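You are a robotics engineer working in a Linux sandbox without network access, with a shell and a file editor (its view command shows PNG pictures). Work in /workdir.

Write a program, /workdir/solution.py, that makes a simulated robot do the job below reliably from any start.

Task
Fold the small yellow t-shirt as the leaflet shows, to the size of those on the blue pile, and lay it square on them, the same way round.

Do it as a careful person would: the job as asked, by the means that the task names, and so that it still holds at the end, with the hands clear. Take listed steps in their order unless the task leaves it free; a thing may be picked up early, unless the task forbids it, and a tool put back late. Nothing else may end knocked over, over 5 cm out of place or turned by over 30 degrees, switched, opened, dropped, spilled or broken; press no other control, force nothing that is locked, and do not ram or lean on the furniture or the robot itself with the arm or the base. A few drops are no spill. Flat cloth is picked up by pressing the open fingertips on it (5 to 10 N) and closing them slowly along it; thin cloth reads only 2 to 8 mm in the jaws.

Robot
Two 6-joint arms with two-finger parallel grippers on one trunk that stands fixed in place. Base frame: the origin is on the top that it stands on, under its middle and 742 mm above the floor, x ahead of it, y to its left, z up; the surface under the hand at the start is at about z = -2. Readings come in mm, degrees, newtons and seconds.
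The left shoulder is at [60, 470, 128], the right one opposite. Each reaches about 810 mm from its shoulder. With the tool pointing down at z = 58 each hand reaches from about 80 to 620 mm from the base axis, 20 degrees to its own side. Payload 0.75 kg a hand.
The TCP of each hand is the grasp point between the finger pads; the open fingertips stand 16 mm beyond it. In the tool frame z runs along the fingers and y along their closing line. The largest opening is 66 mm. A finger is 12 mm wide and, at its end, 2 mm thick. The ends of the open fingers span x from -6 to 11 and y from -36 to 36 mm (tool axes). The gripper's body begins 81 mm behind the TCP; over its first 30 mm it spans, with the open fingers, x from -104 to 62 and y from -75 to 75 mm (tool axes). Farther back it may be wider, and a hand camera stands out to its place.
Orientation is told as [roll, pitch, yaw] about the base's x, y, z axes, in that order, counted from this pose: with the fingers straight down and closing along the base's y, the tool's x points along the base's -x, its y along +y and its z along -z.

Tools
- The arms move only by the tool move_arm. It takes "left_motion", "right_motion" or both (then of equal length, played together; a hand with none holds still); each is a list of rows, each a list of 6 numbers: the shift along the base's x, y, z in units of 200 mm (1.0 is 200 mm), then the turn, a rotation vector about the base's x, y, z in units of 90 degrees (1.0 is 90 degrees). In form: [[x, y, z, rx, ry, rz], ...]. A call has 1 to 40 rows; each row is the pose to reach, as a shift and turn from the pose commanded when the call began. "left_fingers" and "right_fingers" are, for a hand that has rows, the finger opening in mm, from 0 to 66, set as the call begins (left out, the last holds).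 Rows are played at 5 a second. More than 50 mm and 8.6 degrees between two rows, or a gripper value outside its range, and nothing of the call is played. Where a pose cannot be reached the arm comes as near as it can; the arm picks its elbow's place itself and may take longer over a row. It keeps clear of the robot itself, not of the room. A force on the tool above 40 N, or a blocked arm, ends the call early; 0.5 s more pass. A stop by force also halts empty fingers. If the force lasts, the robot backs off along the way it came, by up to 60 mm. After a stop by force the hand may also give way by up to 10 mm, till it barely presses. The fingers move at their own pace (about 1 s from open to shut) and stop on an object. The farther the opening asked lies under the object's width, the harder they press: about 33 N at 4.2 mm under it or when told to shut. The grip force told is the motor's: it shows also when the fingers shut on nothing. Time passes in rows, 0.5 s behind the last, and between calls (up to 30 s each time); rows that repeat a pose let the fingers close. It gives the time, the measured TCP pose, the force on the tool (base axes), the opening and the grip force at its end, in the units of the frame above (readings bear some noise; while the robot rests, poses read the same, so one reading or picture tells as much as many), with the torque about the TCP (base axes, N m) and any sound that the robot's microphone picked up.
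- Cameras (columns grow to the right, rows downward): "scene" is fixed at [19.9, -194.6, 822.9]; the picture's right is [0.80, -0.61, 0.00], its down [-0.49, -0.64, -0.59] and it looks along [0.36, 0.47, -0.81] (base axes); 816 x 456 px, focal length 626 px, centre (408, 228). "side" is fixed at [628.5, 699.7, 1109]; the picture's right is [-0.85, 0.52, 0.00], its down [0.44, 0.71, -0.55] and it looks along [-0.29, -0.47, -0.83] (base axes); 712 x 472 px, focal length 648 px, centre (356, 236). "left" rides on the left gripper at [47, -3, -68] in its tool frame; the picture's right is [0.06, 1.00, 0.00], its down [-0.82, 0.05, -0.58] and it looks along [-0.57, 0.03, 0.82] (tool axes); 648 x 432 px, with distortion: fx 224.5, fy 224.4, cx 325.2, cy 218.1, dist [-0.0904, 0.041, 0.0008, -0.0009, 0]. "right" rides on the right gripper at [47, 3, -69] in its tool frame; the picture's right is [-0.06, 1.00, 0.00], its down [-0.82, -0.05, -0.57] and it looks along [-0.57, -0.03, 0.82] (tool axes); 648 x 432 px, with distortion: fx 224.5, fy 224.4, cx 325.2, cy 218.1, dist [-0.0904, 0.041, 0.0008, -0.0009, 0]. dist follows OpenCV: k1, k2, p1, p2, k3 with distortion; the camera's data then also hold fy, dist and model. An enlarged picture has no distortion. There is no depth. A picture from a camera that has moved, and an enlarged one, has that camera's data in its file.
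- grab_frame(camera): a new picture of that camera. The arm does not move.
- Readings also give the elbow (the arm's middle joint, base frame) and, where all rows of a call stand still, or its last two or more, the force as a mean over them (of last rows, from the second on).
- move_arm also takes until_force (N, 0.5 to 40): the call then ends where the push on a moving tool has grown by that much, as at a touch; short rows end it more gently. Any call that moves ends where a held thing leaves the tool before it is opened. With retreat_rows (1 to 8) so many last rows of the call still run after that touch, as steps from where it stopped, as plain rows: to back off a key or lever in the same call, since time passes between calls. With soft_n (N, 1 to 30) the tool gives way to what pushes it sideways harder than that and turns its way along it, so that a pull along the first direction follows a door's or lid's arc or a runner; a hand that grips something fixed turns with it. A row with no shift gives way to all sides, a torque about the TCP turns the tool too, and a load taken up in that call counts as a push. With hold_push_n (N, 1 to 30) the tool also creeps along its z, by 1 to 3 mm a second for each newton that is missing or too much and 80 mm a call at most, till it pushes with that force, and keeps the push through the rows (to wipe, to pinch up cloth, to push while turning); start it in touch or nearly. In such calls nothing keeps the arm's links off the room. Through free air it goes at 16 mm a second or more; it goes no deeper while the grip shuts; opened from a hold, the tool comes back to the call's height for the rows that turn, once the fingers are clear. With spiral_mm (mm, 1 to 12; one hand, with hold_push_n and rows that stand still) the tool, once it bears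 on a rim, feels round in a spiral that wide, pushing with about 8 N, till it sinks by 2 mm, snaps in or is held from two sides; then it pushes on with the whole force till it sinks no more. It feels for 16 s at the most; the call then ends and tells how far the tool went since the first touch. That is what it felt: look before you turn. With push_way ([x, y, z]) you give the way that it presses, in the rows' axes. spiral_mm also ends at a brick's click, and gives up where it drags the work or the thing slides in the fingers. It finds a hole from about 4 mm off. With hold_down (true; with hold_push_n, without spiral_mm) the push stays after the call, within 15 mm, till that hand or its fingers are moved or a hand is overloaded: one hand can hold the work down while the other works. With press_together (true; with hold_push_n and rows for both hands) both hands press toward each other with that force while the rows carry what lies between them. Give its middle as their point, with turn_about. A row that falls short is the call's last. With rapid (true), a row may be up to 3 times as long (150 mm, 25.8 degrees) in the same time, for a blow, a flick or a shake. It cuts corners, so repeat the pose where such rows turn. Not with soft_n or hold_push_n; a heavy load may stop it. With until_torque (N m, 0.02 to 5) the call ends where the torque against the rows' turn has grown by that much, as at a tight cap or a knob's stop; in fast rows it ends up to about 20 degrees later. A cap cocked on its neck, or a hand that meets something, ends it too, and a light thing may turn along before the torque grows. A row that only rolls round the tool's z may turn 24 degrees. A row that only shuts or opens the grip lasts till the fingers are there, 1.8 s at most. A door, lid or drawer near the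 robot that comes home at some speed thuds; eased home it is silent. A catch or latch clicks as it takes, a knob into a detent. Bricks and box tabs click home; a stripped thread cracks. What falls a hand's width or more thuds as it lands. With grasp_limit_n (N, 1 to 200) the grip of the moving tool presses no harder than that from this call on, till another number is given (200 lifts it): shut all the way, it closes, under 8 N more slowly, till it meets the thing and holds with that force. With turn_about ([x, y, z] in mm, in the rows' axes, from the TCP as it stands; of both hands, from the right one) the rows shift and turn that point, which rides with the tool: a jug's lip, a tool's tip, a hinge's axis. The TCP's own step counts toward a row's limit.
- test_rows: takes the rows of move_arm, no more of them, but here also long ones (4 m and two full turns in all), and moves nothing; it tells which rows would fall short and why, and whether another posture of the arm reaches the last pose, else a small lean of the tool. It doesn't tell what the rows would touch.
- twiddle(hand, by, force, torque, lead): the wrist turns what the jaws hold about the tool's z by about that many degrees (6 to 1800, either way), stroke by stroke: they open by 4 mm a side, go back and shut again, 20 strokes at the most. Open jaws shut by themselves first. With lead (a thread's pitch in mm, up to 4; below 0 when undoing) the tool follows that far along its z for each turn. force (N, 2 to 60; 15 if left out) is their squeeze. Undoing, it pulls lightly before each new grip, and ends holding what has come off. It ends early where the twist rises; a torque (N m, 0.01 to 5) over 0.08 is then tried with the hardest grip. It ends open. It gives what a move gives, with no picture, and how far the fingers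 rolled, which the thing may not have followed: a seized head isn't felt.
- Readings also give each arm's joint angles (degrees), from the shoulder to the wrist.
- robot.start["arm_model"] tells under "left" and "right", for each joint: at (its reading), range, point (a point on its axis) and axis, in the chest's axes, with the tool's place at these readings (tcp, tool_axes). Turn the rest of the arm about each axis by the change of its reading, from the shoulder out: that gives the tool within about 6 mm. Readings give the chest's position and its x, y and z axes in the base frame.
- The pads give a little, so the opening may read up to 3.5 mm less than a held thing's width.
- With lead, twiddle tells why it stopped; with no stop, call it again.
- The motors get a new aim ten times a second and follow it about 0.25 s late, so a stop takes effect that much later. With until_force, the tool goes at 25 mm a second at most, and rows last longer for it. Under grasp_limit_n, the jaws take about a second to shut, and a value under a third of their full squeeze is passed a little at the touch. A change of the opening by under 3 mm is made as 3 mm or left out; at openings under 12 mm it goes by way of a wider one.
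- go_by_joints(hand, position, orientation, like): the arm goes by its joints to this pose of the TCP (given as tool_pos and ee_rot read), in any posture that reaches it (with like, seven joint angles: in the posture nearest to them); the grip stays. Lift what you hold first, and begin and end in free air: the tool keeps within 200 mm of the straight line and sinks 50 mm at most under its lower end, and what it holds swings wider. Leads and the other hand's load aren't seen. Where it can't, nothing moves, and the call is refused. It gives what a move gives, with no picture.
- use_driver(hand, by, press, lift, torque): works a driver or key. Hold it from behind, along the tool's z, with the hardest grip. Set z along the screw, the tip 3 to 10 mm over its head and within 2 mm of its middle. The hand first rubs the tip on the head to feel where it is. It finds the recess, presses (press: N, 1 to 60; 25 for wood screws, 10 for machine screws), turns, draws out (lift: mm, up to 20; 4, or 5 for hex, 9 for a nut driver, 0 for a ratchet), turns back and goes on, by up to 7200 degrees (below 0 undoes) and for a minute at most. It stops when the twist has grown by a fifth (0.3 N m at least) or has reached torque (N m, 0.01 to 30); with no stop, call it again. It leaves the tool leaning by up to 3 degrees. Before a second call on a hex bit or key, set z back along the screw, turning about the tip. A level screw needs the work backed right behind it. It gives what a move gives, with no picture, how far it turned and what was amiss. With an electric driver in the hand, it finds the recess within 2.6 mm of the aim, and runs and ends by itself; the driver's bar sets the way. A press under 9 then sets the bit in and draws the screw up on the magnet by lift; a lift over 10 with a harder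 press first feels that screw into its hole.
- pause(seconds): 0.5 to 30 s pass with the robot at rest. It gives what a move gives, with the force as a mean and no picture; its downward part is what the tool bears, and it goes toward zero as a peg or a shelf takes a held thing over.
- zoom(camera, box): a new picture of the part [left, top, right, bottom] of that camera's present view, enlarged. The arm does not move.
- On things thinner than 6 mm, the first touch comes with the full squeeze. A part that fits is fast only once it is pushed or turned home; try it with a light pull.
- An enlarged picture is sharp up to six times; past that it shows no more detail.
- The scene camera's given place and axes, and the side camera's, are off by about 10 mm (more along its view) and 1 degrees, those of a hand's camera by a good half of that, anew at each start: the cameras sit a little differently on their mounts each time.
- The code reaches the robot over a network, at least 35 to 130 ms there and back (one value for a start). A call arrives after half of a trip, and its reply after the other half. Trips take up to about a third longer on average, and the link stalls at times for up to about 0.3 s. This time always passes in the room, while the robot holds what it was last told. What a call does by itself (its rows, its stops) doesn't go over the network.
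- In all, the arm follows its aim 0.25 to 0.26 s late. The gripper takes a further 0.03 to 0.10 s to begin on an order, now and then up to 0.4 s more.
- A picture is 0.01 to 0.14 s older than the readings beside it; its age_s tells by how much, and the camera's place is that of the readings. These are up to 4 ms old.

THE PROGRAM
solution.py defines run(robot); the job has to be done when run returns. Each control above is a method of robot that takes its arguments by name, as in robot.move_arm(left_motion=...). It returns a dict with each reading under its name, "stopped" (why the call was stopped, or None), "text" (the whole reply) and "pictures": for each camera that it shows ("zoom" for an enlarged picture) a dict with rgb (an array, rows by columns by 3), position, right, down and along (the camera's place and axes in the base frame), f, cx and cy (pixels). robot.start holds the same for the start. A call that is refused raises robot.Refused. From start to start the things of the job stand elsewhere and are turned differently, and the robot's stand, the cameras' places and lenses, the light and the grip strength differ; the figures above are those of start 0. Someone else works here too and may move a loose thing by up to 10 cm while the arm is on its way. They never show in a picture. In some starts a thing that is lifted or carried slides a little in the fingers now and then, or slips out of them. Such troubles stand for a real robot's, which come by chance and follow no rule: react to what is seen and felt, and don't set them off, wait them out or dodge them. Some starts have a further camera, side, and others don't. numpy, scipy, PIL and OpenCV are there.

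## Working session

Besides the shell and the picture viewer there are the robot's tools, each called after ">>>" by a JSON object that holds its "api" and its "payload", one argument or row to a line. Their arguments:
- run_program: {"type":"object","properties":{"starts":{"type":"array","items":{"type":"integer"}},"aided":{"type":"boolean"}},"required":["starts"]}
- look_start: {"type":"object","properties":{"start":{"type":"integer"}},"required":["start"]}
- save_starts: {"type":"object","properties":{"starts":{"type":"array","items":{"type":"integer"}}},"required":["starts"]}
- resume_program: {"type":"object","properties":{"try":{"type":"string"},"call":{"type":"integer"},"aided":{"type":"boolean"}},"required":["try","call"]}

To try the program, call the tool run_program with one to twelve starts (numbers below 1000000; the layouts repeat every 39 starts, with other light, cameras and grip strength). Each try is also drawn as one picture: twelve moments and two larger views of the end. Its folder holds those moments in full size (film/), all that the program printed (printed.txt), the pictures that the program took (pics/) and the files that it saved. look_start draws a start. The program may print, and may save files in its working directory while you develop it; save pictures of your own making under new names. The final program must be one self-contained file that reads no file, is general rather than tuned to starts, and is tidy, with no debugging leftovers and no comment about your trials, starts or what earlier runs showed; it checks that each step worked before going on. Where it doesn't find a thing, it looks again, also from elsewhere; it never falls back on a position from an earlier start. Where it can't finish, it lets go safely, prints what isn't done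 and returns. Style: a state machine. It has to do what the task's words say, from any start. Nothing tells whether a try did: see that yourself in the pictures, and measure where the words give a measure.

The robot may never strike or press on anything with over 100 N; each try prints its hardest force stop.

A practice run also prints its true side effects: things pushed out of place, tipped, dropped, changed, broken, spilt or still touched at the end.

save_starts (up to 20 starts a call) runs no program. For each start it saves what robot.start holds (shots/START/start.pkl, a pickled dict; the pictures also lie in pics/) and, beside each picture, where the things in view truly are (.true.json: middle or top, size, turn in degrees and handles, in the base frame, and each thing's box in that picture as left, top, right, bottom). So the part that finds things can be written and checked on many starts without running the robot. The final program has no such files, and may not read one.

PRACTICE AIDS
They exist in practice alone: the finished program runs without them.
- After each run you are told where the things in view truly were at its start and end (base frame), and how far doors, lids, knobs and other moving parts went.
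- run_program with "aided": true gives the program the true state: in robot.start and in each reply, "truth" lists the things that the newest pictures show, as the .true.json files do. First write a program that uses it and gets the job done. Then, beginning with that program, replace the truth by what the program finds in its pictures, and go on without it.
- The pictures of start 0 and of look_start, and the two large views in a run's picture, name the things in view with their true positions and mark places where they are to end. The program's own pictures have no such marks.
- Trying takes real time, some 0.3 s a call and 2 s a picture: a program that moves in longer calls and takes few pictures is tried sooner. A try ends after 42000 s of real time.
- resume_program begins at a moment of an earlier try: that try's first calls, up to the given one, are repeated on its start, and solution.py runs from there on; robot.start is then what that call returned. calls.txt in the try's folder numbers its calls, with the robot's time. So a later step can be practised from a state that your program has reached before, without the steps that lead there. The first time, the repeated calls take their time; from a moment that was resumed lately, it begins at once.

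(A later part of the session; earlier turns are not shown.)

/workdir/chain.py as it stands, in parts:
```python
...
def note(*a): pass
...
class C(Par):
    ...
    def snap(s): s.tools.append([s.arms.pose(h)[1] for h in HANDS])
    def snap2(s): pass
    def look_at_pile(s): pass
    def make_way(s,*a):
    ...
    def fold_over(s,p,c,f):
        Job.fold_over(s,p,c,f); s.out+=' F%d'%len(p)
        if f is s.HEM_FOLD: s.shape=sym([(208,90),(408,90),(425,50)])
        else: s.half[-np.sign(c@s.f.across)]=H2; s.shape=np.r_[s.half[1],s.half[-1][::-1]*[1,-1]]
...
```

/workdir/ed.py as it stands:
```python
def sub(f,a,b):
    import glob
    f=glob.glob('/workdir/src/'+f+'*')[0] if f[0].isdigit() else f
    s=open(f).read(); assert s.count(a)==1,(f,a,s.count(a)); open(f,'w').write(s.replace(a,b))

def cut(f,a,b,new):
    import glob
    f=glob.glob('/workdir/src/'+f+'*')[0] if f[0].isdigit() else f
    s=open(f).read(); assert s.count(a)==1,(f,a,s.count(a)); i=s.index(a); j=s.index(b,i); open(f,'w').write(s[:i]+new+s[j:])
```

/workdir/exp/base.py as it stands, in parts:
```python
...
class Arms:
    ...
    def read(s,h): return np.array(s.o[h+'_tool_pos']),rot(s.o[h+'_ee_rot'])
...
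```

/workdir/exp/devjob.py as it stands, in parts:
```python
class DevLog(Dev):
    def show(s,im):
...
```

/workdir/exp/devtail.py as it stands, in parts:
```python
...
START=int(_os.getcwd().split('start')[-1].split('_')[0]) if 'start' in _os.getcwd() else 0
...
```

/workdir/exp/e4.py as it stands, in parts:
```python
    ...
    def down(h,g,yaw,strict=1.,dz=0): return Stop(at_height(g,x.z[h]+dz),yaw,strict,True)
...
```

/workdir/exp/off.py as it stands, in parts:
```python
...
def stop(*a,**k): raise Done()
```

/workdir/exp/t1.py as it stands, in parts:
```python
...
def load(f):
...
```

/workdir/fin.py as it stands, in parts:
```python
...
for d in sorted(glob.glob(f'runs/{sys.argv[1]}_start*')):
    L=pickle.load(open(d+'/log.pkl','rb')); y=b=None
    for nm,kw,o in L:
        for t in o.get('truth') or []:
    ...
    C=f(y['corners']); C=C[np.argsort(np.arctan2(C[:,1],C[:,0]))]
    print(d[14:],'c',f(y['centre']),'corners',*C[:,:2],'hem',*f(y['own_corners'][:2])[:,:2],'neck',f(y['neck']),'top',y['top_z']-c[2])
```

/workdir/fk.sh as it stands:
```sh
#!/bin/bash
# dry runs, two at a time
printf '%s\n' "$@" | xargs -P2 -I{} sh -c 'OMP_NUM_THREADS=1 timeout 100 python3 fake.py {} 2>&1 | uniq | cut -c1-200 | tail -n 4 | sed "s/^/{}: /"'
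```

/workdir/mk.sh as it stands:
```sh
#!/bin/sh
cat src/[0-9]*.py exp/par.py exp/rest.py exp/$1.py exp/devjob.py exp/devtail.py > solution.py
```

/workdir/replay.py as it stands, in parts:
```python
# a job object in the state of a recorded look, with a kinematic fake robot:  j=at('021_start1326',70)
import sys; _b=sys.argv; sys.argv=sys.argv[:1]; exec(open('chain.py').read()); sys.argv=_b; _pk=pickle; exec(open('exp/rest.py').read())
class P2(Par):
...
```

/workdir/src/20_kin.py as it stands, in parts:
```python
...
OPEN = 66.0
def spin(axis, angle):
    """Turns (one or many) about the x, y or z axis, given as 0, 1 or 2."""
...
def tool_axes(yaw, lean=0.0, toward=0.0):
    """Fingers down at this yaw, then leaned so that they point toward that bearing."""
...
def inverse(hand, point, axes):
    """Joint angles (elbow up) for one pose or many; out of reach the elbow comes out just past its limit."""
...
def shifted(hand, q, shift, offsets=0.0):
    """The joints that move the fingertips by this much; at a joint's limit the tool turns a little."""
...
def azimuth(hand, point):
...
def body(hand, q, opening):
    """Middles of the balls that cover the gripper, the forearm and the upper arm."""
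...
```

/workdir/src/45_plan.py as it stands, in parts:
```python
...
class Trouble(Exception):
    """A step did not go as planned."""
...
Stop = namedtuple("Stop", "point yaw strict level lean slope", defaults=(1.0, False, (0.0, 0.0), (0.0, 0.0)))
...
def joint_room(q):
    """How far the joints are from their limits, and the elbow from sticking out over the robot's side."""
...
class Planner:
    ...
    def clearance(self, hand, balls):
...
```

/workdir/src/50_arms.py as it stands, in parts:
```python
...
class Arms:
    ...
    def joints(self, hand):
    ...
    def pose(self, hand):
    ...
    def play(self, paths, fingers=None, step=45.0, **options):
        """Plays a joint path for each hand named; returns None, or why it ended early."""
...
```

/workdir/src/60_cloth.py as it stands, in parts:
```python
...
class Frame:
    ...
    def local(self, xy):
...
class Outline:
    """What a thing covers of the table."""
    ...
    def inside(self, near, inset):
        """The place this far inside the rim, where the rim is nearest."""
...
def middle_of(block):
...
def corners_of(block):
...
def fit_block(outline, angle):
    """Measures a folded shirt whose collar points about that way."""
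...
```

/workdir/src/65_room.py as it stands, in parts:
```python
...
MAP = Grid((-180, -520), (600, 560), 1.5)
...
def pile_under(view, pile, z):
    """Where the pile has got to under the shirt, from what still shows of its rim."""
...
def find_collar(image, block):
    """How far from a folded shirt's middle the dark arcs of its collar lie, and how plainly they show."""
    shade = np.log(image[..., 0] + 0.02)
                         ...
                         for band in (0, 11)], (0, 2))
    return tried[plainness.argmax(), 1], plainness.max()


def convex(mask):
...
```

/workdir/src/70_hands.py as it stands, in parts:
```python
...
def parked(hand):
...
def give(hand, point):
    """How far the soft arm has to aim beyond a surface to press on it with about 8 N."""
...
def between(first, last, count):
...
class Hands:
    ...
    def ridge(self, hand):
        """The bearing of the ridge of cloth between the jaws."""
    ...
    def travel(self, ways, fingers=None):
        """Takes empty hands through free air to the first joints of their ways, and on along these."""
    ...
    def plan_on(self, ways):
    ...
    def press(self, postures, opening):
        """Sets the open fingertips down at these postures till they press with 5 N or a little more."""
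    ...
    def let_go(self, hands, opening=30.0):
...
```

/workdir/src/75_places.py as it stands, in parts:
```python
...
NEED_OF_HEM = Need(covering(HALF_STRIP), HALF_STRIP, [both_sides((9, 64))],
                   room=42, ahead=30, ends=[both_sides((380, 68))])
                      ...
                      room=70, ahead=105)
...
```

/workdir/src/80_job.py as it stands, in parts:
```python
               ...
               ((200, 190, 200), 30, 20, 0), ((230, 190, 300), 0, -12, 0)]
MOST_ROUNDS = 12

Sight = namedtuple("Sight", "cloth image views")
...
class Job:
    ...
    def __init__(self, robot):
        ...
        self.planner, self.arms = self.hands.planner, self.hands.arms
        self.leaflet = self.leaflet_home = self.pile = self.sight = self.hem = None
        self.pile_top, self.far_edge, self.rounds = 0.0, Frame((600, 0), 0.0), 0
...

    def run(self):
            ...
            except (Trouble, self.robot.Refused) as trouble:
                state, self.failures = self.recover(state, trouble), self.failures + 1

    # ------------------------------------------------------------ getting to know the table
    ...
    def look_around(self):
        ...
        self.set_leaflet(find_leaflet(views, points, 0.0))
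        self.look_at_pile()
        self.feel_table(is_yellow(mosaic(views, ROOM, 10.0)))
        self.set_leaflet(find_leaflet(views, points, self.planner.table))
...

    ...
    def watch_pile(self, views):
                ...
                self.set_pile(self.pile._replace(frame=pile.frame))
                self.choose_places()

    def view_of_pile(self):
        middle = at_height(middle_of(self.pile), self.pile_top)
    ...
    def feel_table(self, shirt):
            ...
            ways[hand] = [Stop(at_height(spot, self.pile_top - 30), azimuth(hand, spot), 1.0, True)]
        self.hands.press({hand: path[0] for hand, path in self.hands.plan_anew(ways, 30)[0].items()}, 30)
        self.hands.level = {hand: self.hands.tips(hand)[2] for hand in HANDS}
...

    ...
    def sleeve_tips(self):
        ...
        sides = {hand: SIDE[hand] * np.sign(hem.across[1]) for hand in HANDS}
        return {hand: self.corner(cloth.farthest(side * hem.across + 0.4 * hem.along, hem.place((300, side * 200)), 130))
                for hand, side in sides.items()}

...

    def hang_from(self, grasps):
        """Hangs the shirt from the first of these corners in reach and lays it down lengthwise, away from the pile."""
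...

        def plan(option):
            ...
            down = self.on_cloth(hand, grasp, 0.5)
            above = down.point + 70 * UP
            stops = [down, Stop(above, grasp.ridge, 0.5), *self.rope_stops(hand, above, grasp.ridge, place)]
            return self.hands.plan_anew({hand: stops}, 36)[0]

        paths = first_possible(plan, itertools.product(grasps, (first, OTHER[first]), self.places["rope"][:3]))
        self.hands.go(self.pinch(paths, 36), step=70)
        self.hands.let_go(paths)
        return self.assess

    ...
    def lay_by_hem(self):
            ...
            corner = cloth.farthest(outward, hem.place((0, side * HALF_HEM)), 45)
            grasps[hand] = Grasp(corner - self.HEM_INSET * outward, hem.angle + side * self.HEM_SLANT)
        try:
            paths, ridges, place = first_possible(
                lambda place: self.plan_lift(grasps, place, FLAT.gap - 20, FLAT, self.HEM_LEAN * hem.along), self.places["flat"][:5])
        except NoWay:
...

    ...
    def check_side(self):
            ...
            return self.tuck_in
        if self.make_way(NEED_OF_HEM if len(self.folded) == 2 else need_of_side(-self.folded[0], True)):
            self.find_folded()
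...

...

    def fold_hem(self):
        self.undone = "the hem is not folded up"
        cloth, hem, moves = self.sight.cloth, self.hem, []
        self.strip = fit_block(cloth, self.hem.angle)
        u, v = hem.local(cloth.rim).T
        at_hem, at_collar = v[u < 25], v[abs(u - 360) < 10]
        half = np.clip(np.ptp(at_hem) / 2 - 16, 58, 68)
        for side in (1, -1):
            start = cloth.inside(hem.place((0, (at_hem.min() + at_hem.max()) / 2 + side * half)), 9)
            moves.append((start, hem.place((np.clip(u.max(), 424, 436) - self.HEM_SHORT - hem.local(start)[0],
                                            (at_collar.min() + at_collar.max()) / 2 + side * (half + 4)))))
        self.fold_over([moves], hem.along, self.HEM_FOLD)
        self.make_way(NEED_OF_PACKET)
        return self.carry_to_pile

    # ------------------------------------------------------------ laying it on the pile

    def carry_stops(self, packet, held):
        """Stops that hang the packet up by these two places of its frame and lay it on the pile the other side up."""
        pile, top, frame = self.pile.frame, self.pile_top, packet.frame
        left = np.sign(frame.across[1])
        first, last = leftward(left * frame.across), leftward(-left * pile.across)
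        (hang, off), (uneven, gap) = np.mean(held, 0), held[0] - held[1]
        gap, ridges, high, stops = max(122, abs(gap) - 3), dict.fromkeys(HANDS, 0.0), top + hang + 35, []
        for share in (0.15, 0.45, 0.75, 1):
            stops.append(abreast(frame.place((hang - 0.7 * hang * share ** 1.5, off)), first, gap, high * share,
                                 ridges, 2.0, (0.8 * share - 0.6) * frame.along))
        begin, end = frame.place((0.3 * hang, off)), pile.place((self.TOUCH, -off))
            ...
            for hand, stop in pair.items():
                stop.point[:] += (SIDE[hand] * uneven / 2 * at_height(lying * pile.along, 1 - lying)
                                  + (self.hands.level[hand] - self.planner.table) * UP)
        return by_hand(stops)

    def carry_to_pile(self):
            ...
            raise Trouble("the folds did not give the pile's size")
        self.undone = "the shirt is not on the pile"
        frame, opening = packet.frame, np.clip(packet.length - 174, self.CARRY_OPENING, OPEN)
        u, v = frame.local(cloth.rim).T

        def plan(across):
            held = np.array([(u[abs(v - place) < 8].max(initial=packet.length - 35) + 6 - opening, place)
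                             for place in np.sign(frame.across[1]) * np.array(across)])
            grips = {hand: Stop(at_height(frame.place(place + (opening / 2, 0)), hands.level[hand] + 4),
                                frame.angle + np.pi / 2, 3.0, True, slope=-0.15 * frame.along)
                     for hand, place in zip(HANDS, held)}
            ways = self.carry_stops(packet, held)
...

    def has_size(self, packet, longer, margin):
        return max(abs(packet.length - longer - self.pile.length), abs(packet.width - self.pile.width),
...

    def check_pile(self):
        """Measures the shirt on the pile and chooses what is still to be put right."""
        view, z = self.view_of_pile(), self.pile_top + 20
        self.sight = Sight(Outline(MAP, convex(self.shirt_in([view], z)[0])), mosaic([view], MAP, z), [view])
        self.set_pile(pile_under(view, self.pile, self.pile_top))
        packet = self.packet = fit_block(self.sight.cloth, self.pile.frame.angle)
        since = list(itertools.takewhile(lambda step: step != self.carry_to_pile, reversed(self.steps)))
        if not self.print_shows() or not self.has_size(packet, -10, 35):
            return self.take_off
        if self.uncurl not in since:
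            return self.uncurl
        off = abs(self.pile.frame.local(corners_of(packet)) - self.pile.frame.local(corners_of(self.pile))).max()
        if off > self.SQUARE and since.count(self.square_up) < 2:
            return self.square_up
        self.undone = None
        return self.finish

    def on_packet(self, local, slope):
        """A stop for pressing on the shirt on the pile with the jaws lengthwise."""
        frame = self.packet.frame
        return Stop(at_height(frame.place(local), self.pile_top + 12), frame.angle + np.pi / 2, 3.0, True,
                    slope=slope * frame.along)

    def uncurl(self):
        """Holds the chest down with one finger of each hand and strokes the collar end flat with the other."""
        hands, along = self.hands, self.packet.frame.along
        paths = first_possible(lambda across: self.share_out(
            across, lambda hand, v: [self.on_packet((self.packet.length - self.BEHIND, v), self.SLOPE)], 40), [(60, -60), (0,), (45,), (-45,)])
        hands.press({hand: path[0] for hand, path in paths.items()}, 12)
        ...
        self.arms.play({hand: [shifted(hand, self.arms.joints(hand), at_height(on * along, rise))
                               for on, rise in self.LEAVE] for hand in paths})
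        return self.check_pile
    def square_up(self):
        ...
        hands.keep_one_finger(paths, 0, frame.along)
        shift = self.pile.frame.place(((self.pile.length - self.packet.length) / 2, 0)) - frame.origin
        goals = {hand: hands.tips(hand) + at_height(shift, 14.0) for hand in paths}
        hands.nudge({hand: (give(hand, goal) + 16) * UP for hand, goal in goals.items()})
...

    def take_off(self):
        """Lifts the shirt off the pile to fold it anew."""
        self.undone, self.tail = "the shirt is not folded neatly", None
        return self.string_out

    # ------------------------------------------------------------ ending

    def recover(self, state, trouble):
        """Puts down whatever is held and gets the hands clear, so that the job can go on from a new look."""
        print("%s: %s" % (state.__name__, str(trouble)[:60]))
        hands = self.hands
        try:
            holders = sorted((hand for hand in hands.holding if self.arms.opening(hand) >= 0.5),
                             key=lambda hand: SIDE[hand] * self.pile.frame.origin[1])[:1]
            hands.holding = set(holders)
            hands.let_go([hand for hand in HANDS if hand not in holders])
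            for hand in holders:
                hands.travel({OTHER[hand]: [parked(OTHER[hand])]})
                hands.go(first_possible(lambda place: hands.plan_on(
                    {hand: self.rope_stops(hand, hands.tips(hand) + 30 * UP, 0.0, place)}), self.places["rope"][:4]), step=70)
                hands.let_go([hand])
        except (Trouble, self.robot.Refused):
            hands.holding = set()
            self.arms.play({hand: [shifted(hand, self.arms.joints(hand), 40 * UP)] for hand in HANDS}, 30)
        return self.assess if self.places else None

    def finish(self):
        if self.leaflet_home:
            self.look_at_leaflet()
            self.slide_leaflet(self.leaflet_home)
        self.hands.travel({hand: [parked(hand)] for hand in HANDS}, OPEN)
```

View /workdir/v/a.png

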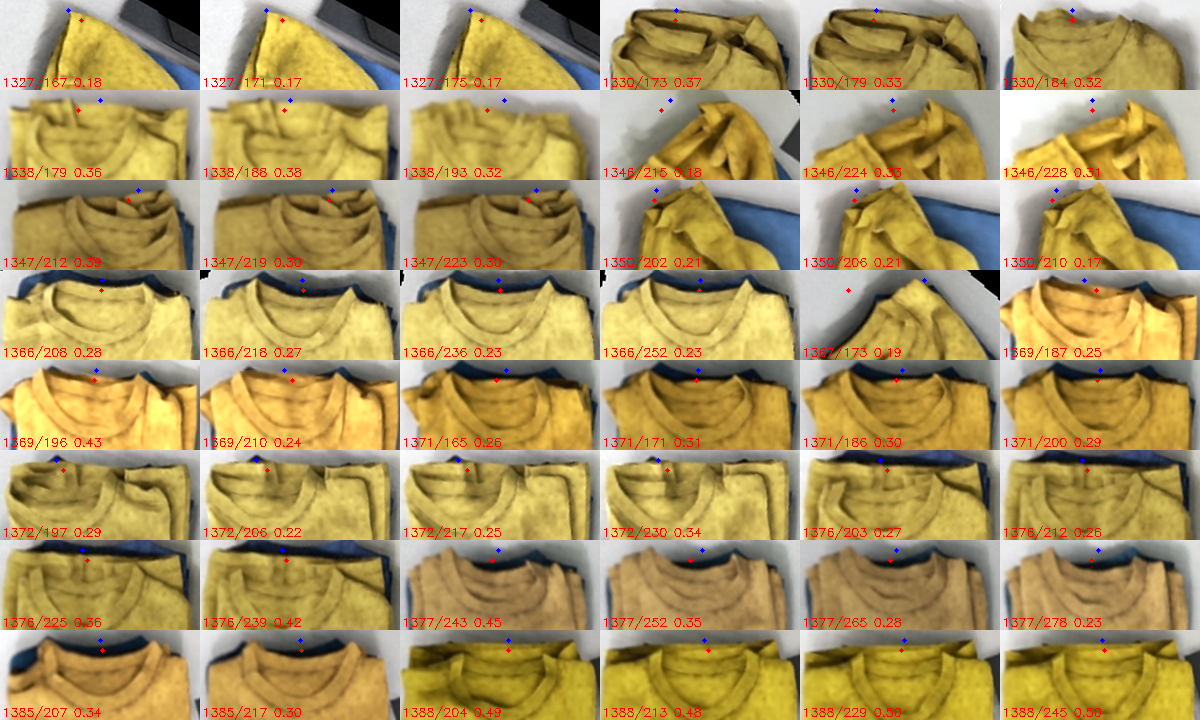

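```bash
cd /workdir && cat > /tmp/e3.py <<'E'
from ed import sub,cut
sub('65',"collar lie, and how plainly they show.","collar lie.")
sub('65',"return tried[plainness.argmax(), 1], plainness.max()","return tried[plainness.argmax(), 1]")
sub('80','MOST_ROUNDS = 12','MOST_ROUNDS, MOST_FAILURES, MOST_LAYINGS = 45, 7, 4')
sub('80','''                state, self.failures = self.recover(state, trouble), self.failures + 1
''','''                self.failures += 1
                state = self.recover(state, trouble)
        print("Not done: " + self.undone if self.undone else "The shirt lies folded on the pile.")
        if self.leaflet_home:
            print("Not done: the leaflet is not back in its place")
''')
sub('80','self.leaflet = self.leaflet_home = self.pile = self.sight = self.hem = None','self.leaflet = self.leaflet_home = self.pile = self.sight = self.hem = self.packet = None')
sub('80','self.HEM_INSET * outward, hem.angle + side * self.HEM_SLANT','11 * outward, hem.angle + side * np.pi / 4')
sub('80','self.HEM_LEAN * hem.along','0.4 * hem.along')
sub('80','''        if self.make_way(NEED_OF_HEM if''','''        if len(self.folded) == 2 and abs(self.neck(self.hem) or 0) > 17:
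            return self.assess
        if self.make_way(NEED_OF_HEM if''')
cut('80','    def fold_hem(self):','    # ------------------------------------------------------------ laying','''    def fold_hem(self):
        """Takes the hem up to the collar, so far that the packet gets the pile's length."""
        self.undone = "the hem is not folded up"
        cloth, hem, moves = self.sight.cloth, self.hem, []
        u, v = hem.local(cloth.rim).T
        at_hem, at_collar = np.r_[v[u < 25], 0], np.r_[v[abs(u - 360) < 10], 0]
        half, far = np.clip(np.ptp(at_hem) / 2 - 16, 58, 68), np.clip(u.max(), 424, 436) - self.HEM_SHORT
        for side in (1, -1):
            start = cloth.inside(hem.place((0, (at_hem.min() + at_hem.max()) / 2 + side * half)), 9)
            end = far - hem.local(start)[0], (at_collar.min() + at_collar.max()) / 2 + side * (half + 4)
            moves.append(Move(start, hem.place(end)))
        self.fold_over([moves], hem.along, HEM_FOLD)
        self.make_way(NEED_OF_PACKET)
        return self.check_packet

    def check_packet(self):
        """On the table the packet is a little longer and narrower than it will be on the pile."""
        self.undone = "the shirt is not folded to the pile's size"
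        self.look_at_pile()
        self.packet = fit_block(self.look(10), self.hem.angle)
        return self.carry_to_pile if self.off_size(10, -9) < 18 + self.rounds / 4 else self.assess

    def off_size(self, longer=0, wider=0):
        packet, pile = self.packet, self.pile
        return max(abs(packet.length - longer - pile.length), abs(packet.width - wider - pile.width), 1.6 * packet.bulge)

''')
sub('80','''                stop.point[:] += (SIDE[hand] * uneven / 2 * at_height(lying * pile.along, 1 - lying)
                                  + (self.hands.level[hand] - self.planner.table) * UP)
''','''                sag = self.hands.level[hand] - self.planner.table + give(hand, stop.point) / 2 - 4
                stop.point[:] += SIDE[hand] * uneven / 2 * at_height(lying * pile.along, 1 - lying) + sag * UP
''')
cut('80','''        self.look_at_pile()
        hands, cloth = self.hands, self.look(10)''','            grips = {','''        self.undone = "the shirt is not on the pile"
        hands, packet, frame = self.hands, self.packet, self.packet.frame
        past_hem = max(52, 2 * packet.length - 401)
        opening = min(past_hem, OPEN)
        u, v = frame.local(self.sight.cloth.rim).T

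        def plan(across):
            held = np.array([(u[abs(v - place) < 8].max(initial=packet.length - 35) + 6 - past_hem, place)
                             for place in np.sign(frame.across[1]) * np.array(across)])
''')
cut('80','    def has_size(','    def on_packet','''    def check_pile(self):
        """Measures the shirt on the pile and chooses what is still to be put right."""
        view, z = self.view_of_pile(), self.pile_top + 20
        self.sight = Sight(Outline(MAP, convex(self.shirt_in([view], z)[0])), mosaic([view], MAP, z), [view])
        self.set_pile(pile_under(view, self.pile, self.pile_top))
        self.undone = "the shirt is not folded neatly"
        pile, packet = self.pile, fit_block(self.sight.cloth, self.pile.frame.angle)
        self.packet, since = packet, self.steps_since(self.carry_to_pile)
        if not self.print_shows() or self.off_size() > 35:
            return self.take_off
        if self.uncurl not in since:
            return self.uncurl
        if self.off_size() > 15 or abs(find_collar(self.sight.image, packet)) > 18:
            return self.take_off
        self.undone = "the shirt does not lie square on the pile"
        off = pile.frame.local(corners_of(packet)) - pile.frame.local(corners_of(pile))
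        short, aside = off[:2].mean(0)
        if abs(off).max() > 10 and max(short, abs(aside)) > 4 and since.count(self.square_up) < 3:
            return self.square_up
        if abs(off).max() > 16:
            return self.take_off
        self.undone = None
        return self.finish

    def steps_since(self, state):
        return list(itertools.takewhile(lambda step: step != state, reversed(self.steps)))

''')
cut('80','''        paths = first_possible(lambda across: self.share_out(
            across, lambda hand, v: [self.on_packet((self.packet.length - self.BEHIND''','        hands.press(','''        paths = first_possible(
            lambda across: self.share_out(across, lambda hand, v: [self.on_packet((self.packet.length - 58, v), 0.17)], 40),
            [(60, -60), (0,), (45,), (-45,)])
''')
sub('80','in self.LEAVE]','in ((0, 15), (10, 35), (15, 70))]')
sub('80','''        shift = self.pile.frame.place(((self.pile.length - self.packet.length) / 2, 0)) - frame.origin
''','''        end = min((self.pile.length - self.packet.length) / 2, self.pile.frame.local(frame.origin)[0])
        shift = self.pile.frame.place((end, 0)) - frame.origin
''')
cut('80','    def take_off(','XXXX' if 0 else '    def finish(self):','''    def take_off(self):
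        """Lifts the shirt straight up off the pile by a corner of its collar end, to fold it anew."""
        if self.steps.count(self.carry_to_pile) >= MOST_LAYINGS or self.rounds > MOST_ROUNDS - 14:
            return self.finish
        tips = sorted(corners_of(self.packet)[2:], key=lambda tip: abs(tip[1]))
        return self.hang_from([Grasp(self.sight.cloth.inside(tip, 30), self.packet.frame.angle) for tip in tips], 330)

    # ------------------------------------------------------------ ending

    def put_down(self):
        """Lets the shirt hang from one hand, lays it on the free part of the table and gets the hands clear."""
        hands = self.hands
        holders = sorted((hand for hand in hands.holding if self.arms.opening(hand) >= 0.5),
                         key=lambda hand: SIDE[hand] * self.pile.frame.origin[1])[:1]
        hands.holding = set(holders)
        hands.let_go([hand for hand in HANDS if hand not in holders])
        for hand in holders:
            hands.travel({OTHER[hand]: [parked(OTHER[hand])]})
            hands.go(first_possible(lambda place: hands.plan_on(
                {hand: self.rope_stops(hand, hands.tips(hand) + 30 * UP, 0.0, place)}), self.places["rope"][:4]), step=70)
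            hands.let_go([hand])

    def recover(self, state, trouble):
        """Lets go safely after a step has failed, and names the state that takes a new look."""
        print("%s: %s" % (state.__name__, str(trouble)[:80]))
        try:
            self.put_down()
        except (Trouble, self.robot.Refused):
            self.hands.holding = set()
            with contextlib.suppress(self.robot.Refused):
                self.arms.play({hand: [shifted(hand, self.arms.joints(hand), 40 * UP)] for hand in HANDS}, 30)
        if state == self.finish:
            return self.finish if self.steps.count(state) < 3 else None
        if not self.places:
            return self.look_around if self.failures < 3 else None
        if self.failures > MOST_FAILURES:
            return self.finish
        if state in (self.make_room, self.check_packet, self.check_pile) and self.failures < 2:
            return state
        return self.check_pile if state in (self.uncurl, self.square_up) else self.assess

''')
s=open('src/80_job.py').read(); s=s[:s.index('    def finish(self):')]+'''    def finish(self):
        """Puts the leaflet back where it stood and takes the hands clear."""
        if self.leaflet_home:
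            self.look_at_leaflet()
            self.slide_leaflet(self.leaflet_home)
            if norm(self.leaflet.origin - self.leaflet_home.origin) > 25:
                raise Trouble("the leaflet is not back in its place")
            self.leaflet_home = None
        self.hands.travel({hand: [parked(hand)] for hand in HANDS}, OPEN)


def run(robot):
    Job(robot).run()
'''
open('src/80_job.py','w').write(s)
sub('80','def hang_from(self, grasps):','def hang_from(self, grasps, straight_up=70):')
sub('80','''            above = down.point + 70 * UP
            stops = [down, Stop(above, grasp.ridge, 0.5), *self.rope_stops(hand, above, grasp.ridge, place)]
''','''            rising = between(down.point, down.point + straight_up * UP, straight_up // 70)
            stops = [down, *(Stop(point, grasp.ridge, 0.5) for point in rising),
                     *self.rope_stops(hand, rising[-1], grasp.ridge, place)]
''')
sub('80','''        self.choose_places()
        if self.leaflet:
            now, back''','''        if self.leaflet_home:
            self.look_at_leaflet()
        self.choose_places()
        if self.leaflet:
            now, back''')
E
PYTHONPATH=. python3 /tmp/e3.py
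cat > exp/par.py <<'E'


class Par(Job):
    TOUCH=-25; BEYOND=-5; END=38; HEM_SHORT=72; STEREO=False
    def snap(s):
        note('  tools',*[(np.int_(100*s.arms.pose(h)[1][:,2]),np.int_(100*s.arms.pose(h)[1][:,1])) for h in HANDS]); note('  on pile',[np.int_([*s.pile.frame.local(s.hands.tips(h)),s.hands.tips(h)[2]-s.pile_top]) for h in HANDS])
    def blk(s,name,b,ref=None,*more):
        note('BLOCK',name,np.int_(b.frame.origin if ref is None else ref.local(b.frame.origin)),round(wrap(b.frame.angle-(ref.angle if ref else 0))/DEG,1),np.int_(b[1:]),*more)
    def profile(s,name,frame,us):
        u,v=frame.local(s.sight.cloth.rim).T
        note('NOTE',name,*[np.int_([f(v[abs(u-x)<6],initial=0) for x in us]) for f in (np.max,np.min)],np.int_([u.min(),u.max()]),'neck',s.neck(frame))
    def find_folded(s):
        try: return Job.find_folded(s)
        finally: s.profile('side %s'%np.int_(s.folded),s.hem,(10,60,130,200,270,330,380))
    def make_way(s,*a):
        f=s.hem; r=Job.make_way(s,*a); g=s.hem
        if r: note('NOTE slide',np.int_(f.origin),round(f.angle/DEG),'to',np.int_(g.origin),round(g.angle/DEG))
        return r
    def check_packet(s):
        n=Job.check_packet(s); s.blk('packet',s.packet,None,n.__name__); return n
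    def look_at_pile(s):
        Job.look_at_pile(s); note('NOTE pile',*s.blue(),np.int_(s.pile[1:]))
    def blue(s):
        return np.int_([*middle_of(s.pile),s.pile.frame.angle/DEG]),*[np.int_([*t['centre'][:2],t['yaw']+90]) for t in sorted(getattr(s.robot,'truth',[]),key=lambda t:-t['centre'][2]) if 'blue' in t['name']]
    def check_pile(s):
        try: n=Job.check_pile(s)
        finally: s.show(s.sight.image)
        s.blk('laid',s.packet,s.pile.frame,'collar',find_collar(s.sight.image,s.packet),*s.blue(),[round(t['top_z']-s.pile_top) for t in s.robot.truth if 'yellow' in t['name']],n.__name__)
        if s.STEREO and n in(s.finish,s.take_off): s.stereo()
        return n
    def stereo(s):
        m=at_height(middle_of(s.pile),s.pile_top+20); h='left' if m[1]>0 else 'right'; k=0
        for hand,lean,to,yaw in [(OTHER[h],45,0,180),(OTHER[h],25,0,180),(h,20,0,180)]:
            az=azimuth(hand,m); A=tool_axes(az+yaw*DEG,lean*DEG,az+to*DEG)
            for A in (A,A@spin(2,np.pi)):
                q=inverse(hand,m-A@([47,0,-84]+270*np.array([-0.14,0,0.99])),A)
                if joint_room(q)>0.03 and s.planner.clearance(hand,body(hand,q,OPEN))>15:
                    with contextlib.suppress(Trouble):
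                        s.hands.travel({hand:[q],OTHER[hand]:[parked(OTHER[hand])]},OPEN); s.hands.view(hand); note('  stereo',hand,lean); break
E
cat > exp/e13.py <<'E'
class Dev(Par):
    STEREO=True; CAP=430
    def late(s): return s.arms.reply['time']>s.CAP
    def assess(s):
        if s.late(): s.look(); return s.finish
        return Par.assess(s)
E
python3 - <<'E'
from ed import sub
sub('chain.py','if f is s.HEM_FOLD','if f is HEM_FOLD')
sub('chain.py',"    def snap2(s): pass\n","""    def pinch(s,p,o):
        r=Job.pinch(s,p,o); s.out+=' '+','.join('%s%d'%(h[0],wrap(2*(s.hands.ridge(h)-s.f.angle))/2/DEG) for h in p); return r
""")
sub('chain.py','s.shape=sym([(208,90),(408,90),(425,50)])','s.shape=sym([(195,87),(408,87),(425,50)])')
sub('chain.py',"; s.out+=' F%d'%len(p)","")
E
./mk.sh e13; OMP_NUM_THREADS=1 timeout 560 python3 chain.py all 2>&1 | cut -c1-190 | sort -n
```

```text
0 6s 3.7 r-15,l0 >(452 193 201) r59,l0 >(409 185 180) r-89,l-89 >(500 167 180) [-18/-34/2 -27/-34/0] [21/-33/2 20/-33/0]
1 6s 0.1 l-30,r0 >(480 -4 181) r59,l0 r74,l-75 >(502 14 181) [-37/-34/-1 -35/-34/0] [-21/-51/-1 -9/-34/0]
2 6s 0.4 r29,l0 >(57 20 -18) r0,l29 >(58 -16 -13) l-89,r-89 >(15 4 -13) [-8/-17/-5 9/0/0] [31/-33/-4 27/-16/0]
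3 6s 1.2 r0,l0 >(467 131 195) r60,l0 >(424 148 173) r75,l-89 >(529 133 173) [-31/-39/4 -28/-33/0] [7/-34/17 19/-34/0]
4 6s 0.9 r29,l0 >(492 15 182) r59,l0 >(453 67 164) r89,l89 >(511 68 167) [-37/-33/-15 -27/-33/0] [-25/-50/-20 0/-33/0]
5 7s 0.1 r0,l0 >(489 -12 179) r59,l0 >(448 52 165) r-89,l-74 >(521 53 163) [-18/-76/2 -35/-33/0] [-5/-16/18 -9/2/-14]
6 6s 0.2 l0,r0 >(484 -5 182) r44,l0 >(472 96 178) r74,l89 >(507 121 176) [-41/-33/-2 -54/-17/0] [12/-50/-2 9/-33/0]
7 6s 2.2 r14,l0 >(459 151 197) r59,l0 >(422 169 176) r-89,l-89 >(507 148 177) [-28/-33/-12 -19/-34/0] [-11/-50/-9 10/-33/0]
8 6s 2.9 r0,l0 >(464 142 197) r60,l0 >(437 167 184) r75,l-89 >(517 172 184) [-26/-34/-9 -19/-34/0] [13/-34/-9 20/-34/0]
9 6s 1.2 r15,l30 >(59 -18 -23) r0,l60 l75,r-89 >(5 54 -24) [24/-34/38 0/-34/0] [49/-33/38 44/-16/0]
10 7s 0.1 l30,r0 >(488 5 183) r44,l0 >(454 67 164) r-89,l-89 >(508 64 163) [-28/-56/5 -35/-33/0] [-15/-75/-1 -9/-16/0]
11 6s 0.0 l-30,r0 >(479 -29 181) r44,l0 >(474 88 177) r75,l-89 >(498 120 177) [-45/-51/-7 -35/-34/0] [10/-50/-7 20/-33/0]
12 6s 0.9 r29,l0 >(488 15 179) r59,l0 >(451 85 168) r-89,l-89 >(512 85 169) [-48/-33/6 -44/-33/0] [-6/-51/5 0/-34/0]
13 6s 0.9 r-15,l0 >(476 120 197) r60,l0 r74,l89 >(518 128 196) [-16/-34/15 -35/-17/0] [33/-51/11 20/-34/0]
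14 7s 0.1 l29,r0 >(466 -37 179) r44,l0 >(451 55 166) r89,l-75 >(504 69 164) [-53/-33/1 -53/-16/0] [-8/-50/0 0/-33/0]
15 6s 1.1 r-15,l0 >(462 146 197) r60,l0 >(432 163 181) r89,l89 >(516 167 180) [-23/-33/-24 -51/19/-15] [25/-33/-24 9/-33/0]
16 6s 0.4 l0,r0 >(75 19 -18) r0,l-30 >(64 -22 -16) l-89,r-89 >(12 18 -17) [-41/-34/8 -20/16/0] [29/-33/8 34/10/15]
17 6s 0.4 r30,l0 >(68 14 -20) r0,l45 >(58 -30 -16) l89,r74 >(18 6 -14) [23/-17/13 15/-21/14] [59/-34/-12 43/0/0]
18 6s 0.8 r-30,l0 >(481 26 182) r74,l0 >(447 63 165) r89,l-75 >(525 58 167) [-50/-50/-20 -27/-34/0] [-25/-50/-20 0/-34/0]
19 6s 0.1 l-30,r0 >(487 -12 178) r59,l0 >(465 102 174) r-89,l-89 >(508 98 175) [-45/-34/-1 -53/-17/0] [18/-50/-1 20/-33/0]
20 6s 0.1 r29,l0 >(492 -4 181) r59,l0 >(454 68 169) r89,l89 >(516 67 170) [-33/-33/-4 -50/-19/-12] [-6/-50/3 -9/-33/0]
21 7s 0.1 r0,l0 >(496 -12 180) r60,l0 >(439 59 165) r-89,l-89 >(516 61 166) [-46/-34/3 -60/-12/-12] [6/-51/2 9/-34/0]
22 6s 0.5 r14,l0 >(483 12 174) r75,l0 >(462 81 169) r-89,l-89 >(507 83 171) [-49/-34/-18 -65/17/-14] [-5/-30/-6 -10/-34/0]
23 6s 0.1 r14,l0 >(476 -18 176) r75,l0 >(460 94 167) r89,l74 >(513 95 166) [-50/-33/4 -53/-33/0] [-15/-51/-3 -10/-34/0]
25 6s 0.6 r14,l0 >(471 37 185) r59,l0 >(460 70 174) r89,l89 >(518 85 174) [-46/-51/-15 -27/-34/0] [-24/-74/-6 0/-33/0]
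26 6s 0.9 r29,l0 >(497 21 181) r74,l0 >(455 73 173) r-89,l-89 >(516 81 174) [-31/-34/-5 -27/-34/0] [-5/-51/-4 0/-34/0]
27 6s 0.9 r-15,l0 >(469 85 191) r75,l0 >(455 117 170) r75,l-89 >(505 107 168) [-39/-41/5 -36/-34/0] [7/-34/17 19/-34/0]
28 6s 0.5 r29,l0 >(487 40 186) r59,l0 >(454 86 171) r-89,l-89 >(508 91 171) [-30/-34/-3 -27/-34/0] [-13/-51/-2 0/-33/0]
29 6s 0.5 r30,l-14 >(65 -12 -15) r0,l45 l-89,r-89 >(18 18 -14) [3/-17/-12 0/0/-14] [26/-34/-10 19/0/0]
30 6s 0.7 r14,l0 >(483 -13 182) r45,l0 >(470 70 172) r89,l89 >(516 70 173) [-35/-34/-11 -55/4/-14] [10/-50/-8 0/-33/0]
31 6s 5.1 r14,l0 >(438 252 211) r60,l0 >(366 235 188) r75,l-89 >(506 237 190) [-10/-34/13 -19/-17/0] [22/-51/10 10/-34/0]
32 7s 0.9 r29,l0 >(492 1 176) r59,l0 >(460 82 168) r-89,l-89 >(503 79 168) [-29/-33/-1 -27/-16/0] [-11/-51/-1 0/-34/0]
33 6s 0.1 r14,l0 >(487 -24 182) r44,l0 >(471 88 180) r75,l-89 >(514 107 179) [-43/-50/-6 -35/-33/0] [-19/-74/-2 0/-33/0]
34 6s 1.8 l0,r0 >(62 -22 -20) r0,l60 >(25 -143 -5) l29,r89 >(-18 -75 -4) [-6/-34/-5 -14/-13/-14] [23/-33/-5 19/-33/0]
35 6s 0.8 r-15,l0 >(490 25 181) r74,l0 >(450 86 172) r-89,l-89 >(509 83 169) [-35/-33/-10 -70/2/-12] [10/-51/-8 0/-34/0]
36 7s 0.1 l-29,r0 >(485 10 184) r44,l0 >(464 96 173) r-89,l-89 >(514 99 173) [-45/-34/-2 -50/-19/12] [17/-50/-2 20/-33/0]
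37 6s 0.4 r29,l0 >(69 8 -21) r0,l45 >(58 0 -15) l89,r89 >(25 9 -13) [-27/-34/-1 -28/0/0] [44/-34/-1 43/-34/0]
38 6s 0.8 r-15,l0 >(486 67 188) r74,l0 >(450 99 173) r89,l89 >(513 105 174) [-42/-50/-19 -19/-34/0] [-5/-51/-19 20/-33/0]
```

```bash
cd /workdir && cat > exp/e13.py <<'E'
class Dev(Par):
    STEREO=True; CAP=400
    def late(s): return s.arms.reply['time']>s.CAP
    def assess(s):
        if s.steps[-1]==s.take_off: s.look_at_pile()
        if s.late(): s.look(); return s.finish
        return Par.assess(s)
    def check_pile(s):
        n=Par.check_pile(s)
        if n==s.finish and START%4==2: s.CAP=0; return s.take_off
        return n
E
python3 - <<'E'
from ed import sub
sub('fin.py','''    L=pickle.load(open(d+'/log.pkl','rb')); y=b=None
    for nm,kw,o in L:''','''  L=pickle.load(open(d+'/log.pkl','rb')); y=b=None; ns=[]
  for l in open(d+'/notes.txt'):
    if l[0]=='#': n=int(l.split()[0][1:])
    if l.startswith('BLOCK laid') and l.split()[-1] in('finish','take_off'): ns.append((n,l.split()[-1]))
  for n,what in ns:
    for nm,kw,o in L[:n]:''')
sub('fin.py',"print(d[14:],'c'","print(d[14:],n,what,'c'")
E
./mk.sh e13; ./fk.sh 1 2 31 24
```

```text
2: assess: the pile is not found
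2: Not done: the shirt is not folded neatly
2: 2 2 time 432
1: assess: the pile is not found
1: Not done: the shirt is not folded neatly
1: 1 1 time 476
31: assess: the pile is not found
31: Not done: the shirt is not folded neatly
31: 31 31 time 445
24: assess: the pile is not found
24: Not done: the shirt is not folded neatly
24: 24 24 time 477
```

```bash
cd /workdir && grep "BLOCK\|TROUBLE\|ROUND\|stereo\|Error" /tmp/f_start1/notes.txt /tmp/f_start2/notes.txt -h | cut -c1-180 | uniq | head -50
```

```text
ROUND 1 area 32208 like 0.0 len None print None -> string_out
ROUND 2 area 34692 like 0.0 len None print None -> spread_by_ends
ROUND 3 area 104341 like 0.99 len [307.4 242.7] print False -> lay_by_hem
ROUND 4 area 138519 like 0.99 len [425.3 222.9] print False -> fold_side
BLOCK packet [304   2] -179.9 [216 172   3   3] carry_to_pile
BLOCK laid [0 0] 0.3 [222 180   1   1] collar -44 [ 107 -245    3] [] uncurl
BLOCK laid [ 0 -1] 0.4 [222 180   1   1] collar -44 [ 106 -245    3] [] take_off
  stereo left 45
TROUBLE assess the pile is not found 
ROUND 1 area 32519 like 0.0 len None print None -> string_out
ROUND 2 area 34060 like 0.0 len None print None -> spread_by_ends
ROUND 3 area 104739 like 1.0 len [309.4 241.5] print False -> lay_by_hem
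ROUND 4 area 138494 like 1.0 len [425.2 225.5] print False -> fold_side
BLOCK packet [211 -25] -20.1 [215 173   2   2] carry_to_pile
BLOCK laid [0 0] -0.6 [221 181   1   1] collar -44 [211 208 172] [] uncurl
BLOCK laid [0 0] -0.6 [221 181   1   2] collar -44 [211 208 172] [] take_off
  stereo right 45
TROUBLE assess the pile is not found 
```

```bash
cd /workdir && python3 - <<'E'
from ed import sub
sub('exp/par.py',"        for hand,lean,to,yaw in [(OTHER[h],45,0,180),(OTHER[h],25,0,180),(h,20,0,180)]:","""        g=s.sight.views[0].hand
        with contextlib.suppress(Trouble):
            for d in (at_height(-45*s.pile.frame.along,-110.),at_height(90*s.pile.frame.along,0.)):
                q=shifted(g,s.arms.joints(g),d)
                if s.planner.clearance(g,body(g,q,OPEN))>12: s.hands.go({g:[q]}); s.hands.view(g); note('  stereo near')
        for hand,lean,to,yaw in [(OTHER[h],55,0,180)]:""")
E
./mk.sh e13; ./fk.sh 1 2; grep -c stereo /tmp/f_start[12]/notes.txt; rm -rf src_023; cp -r src src_023
```

```text
2: assess: the pile is not found
2: Not done: the shirt is not folded neatly
2: 2 2 time 434
1: assess: the pile is not found
1: Not done: the shirt is not folded neatly
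1: 1 1 time 479
/tmp/f_start1/notes.txt:3
/tmp/f_start2/notes.txt:3
```

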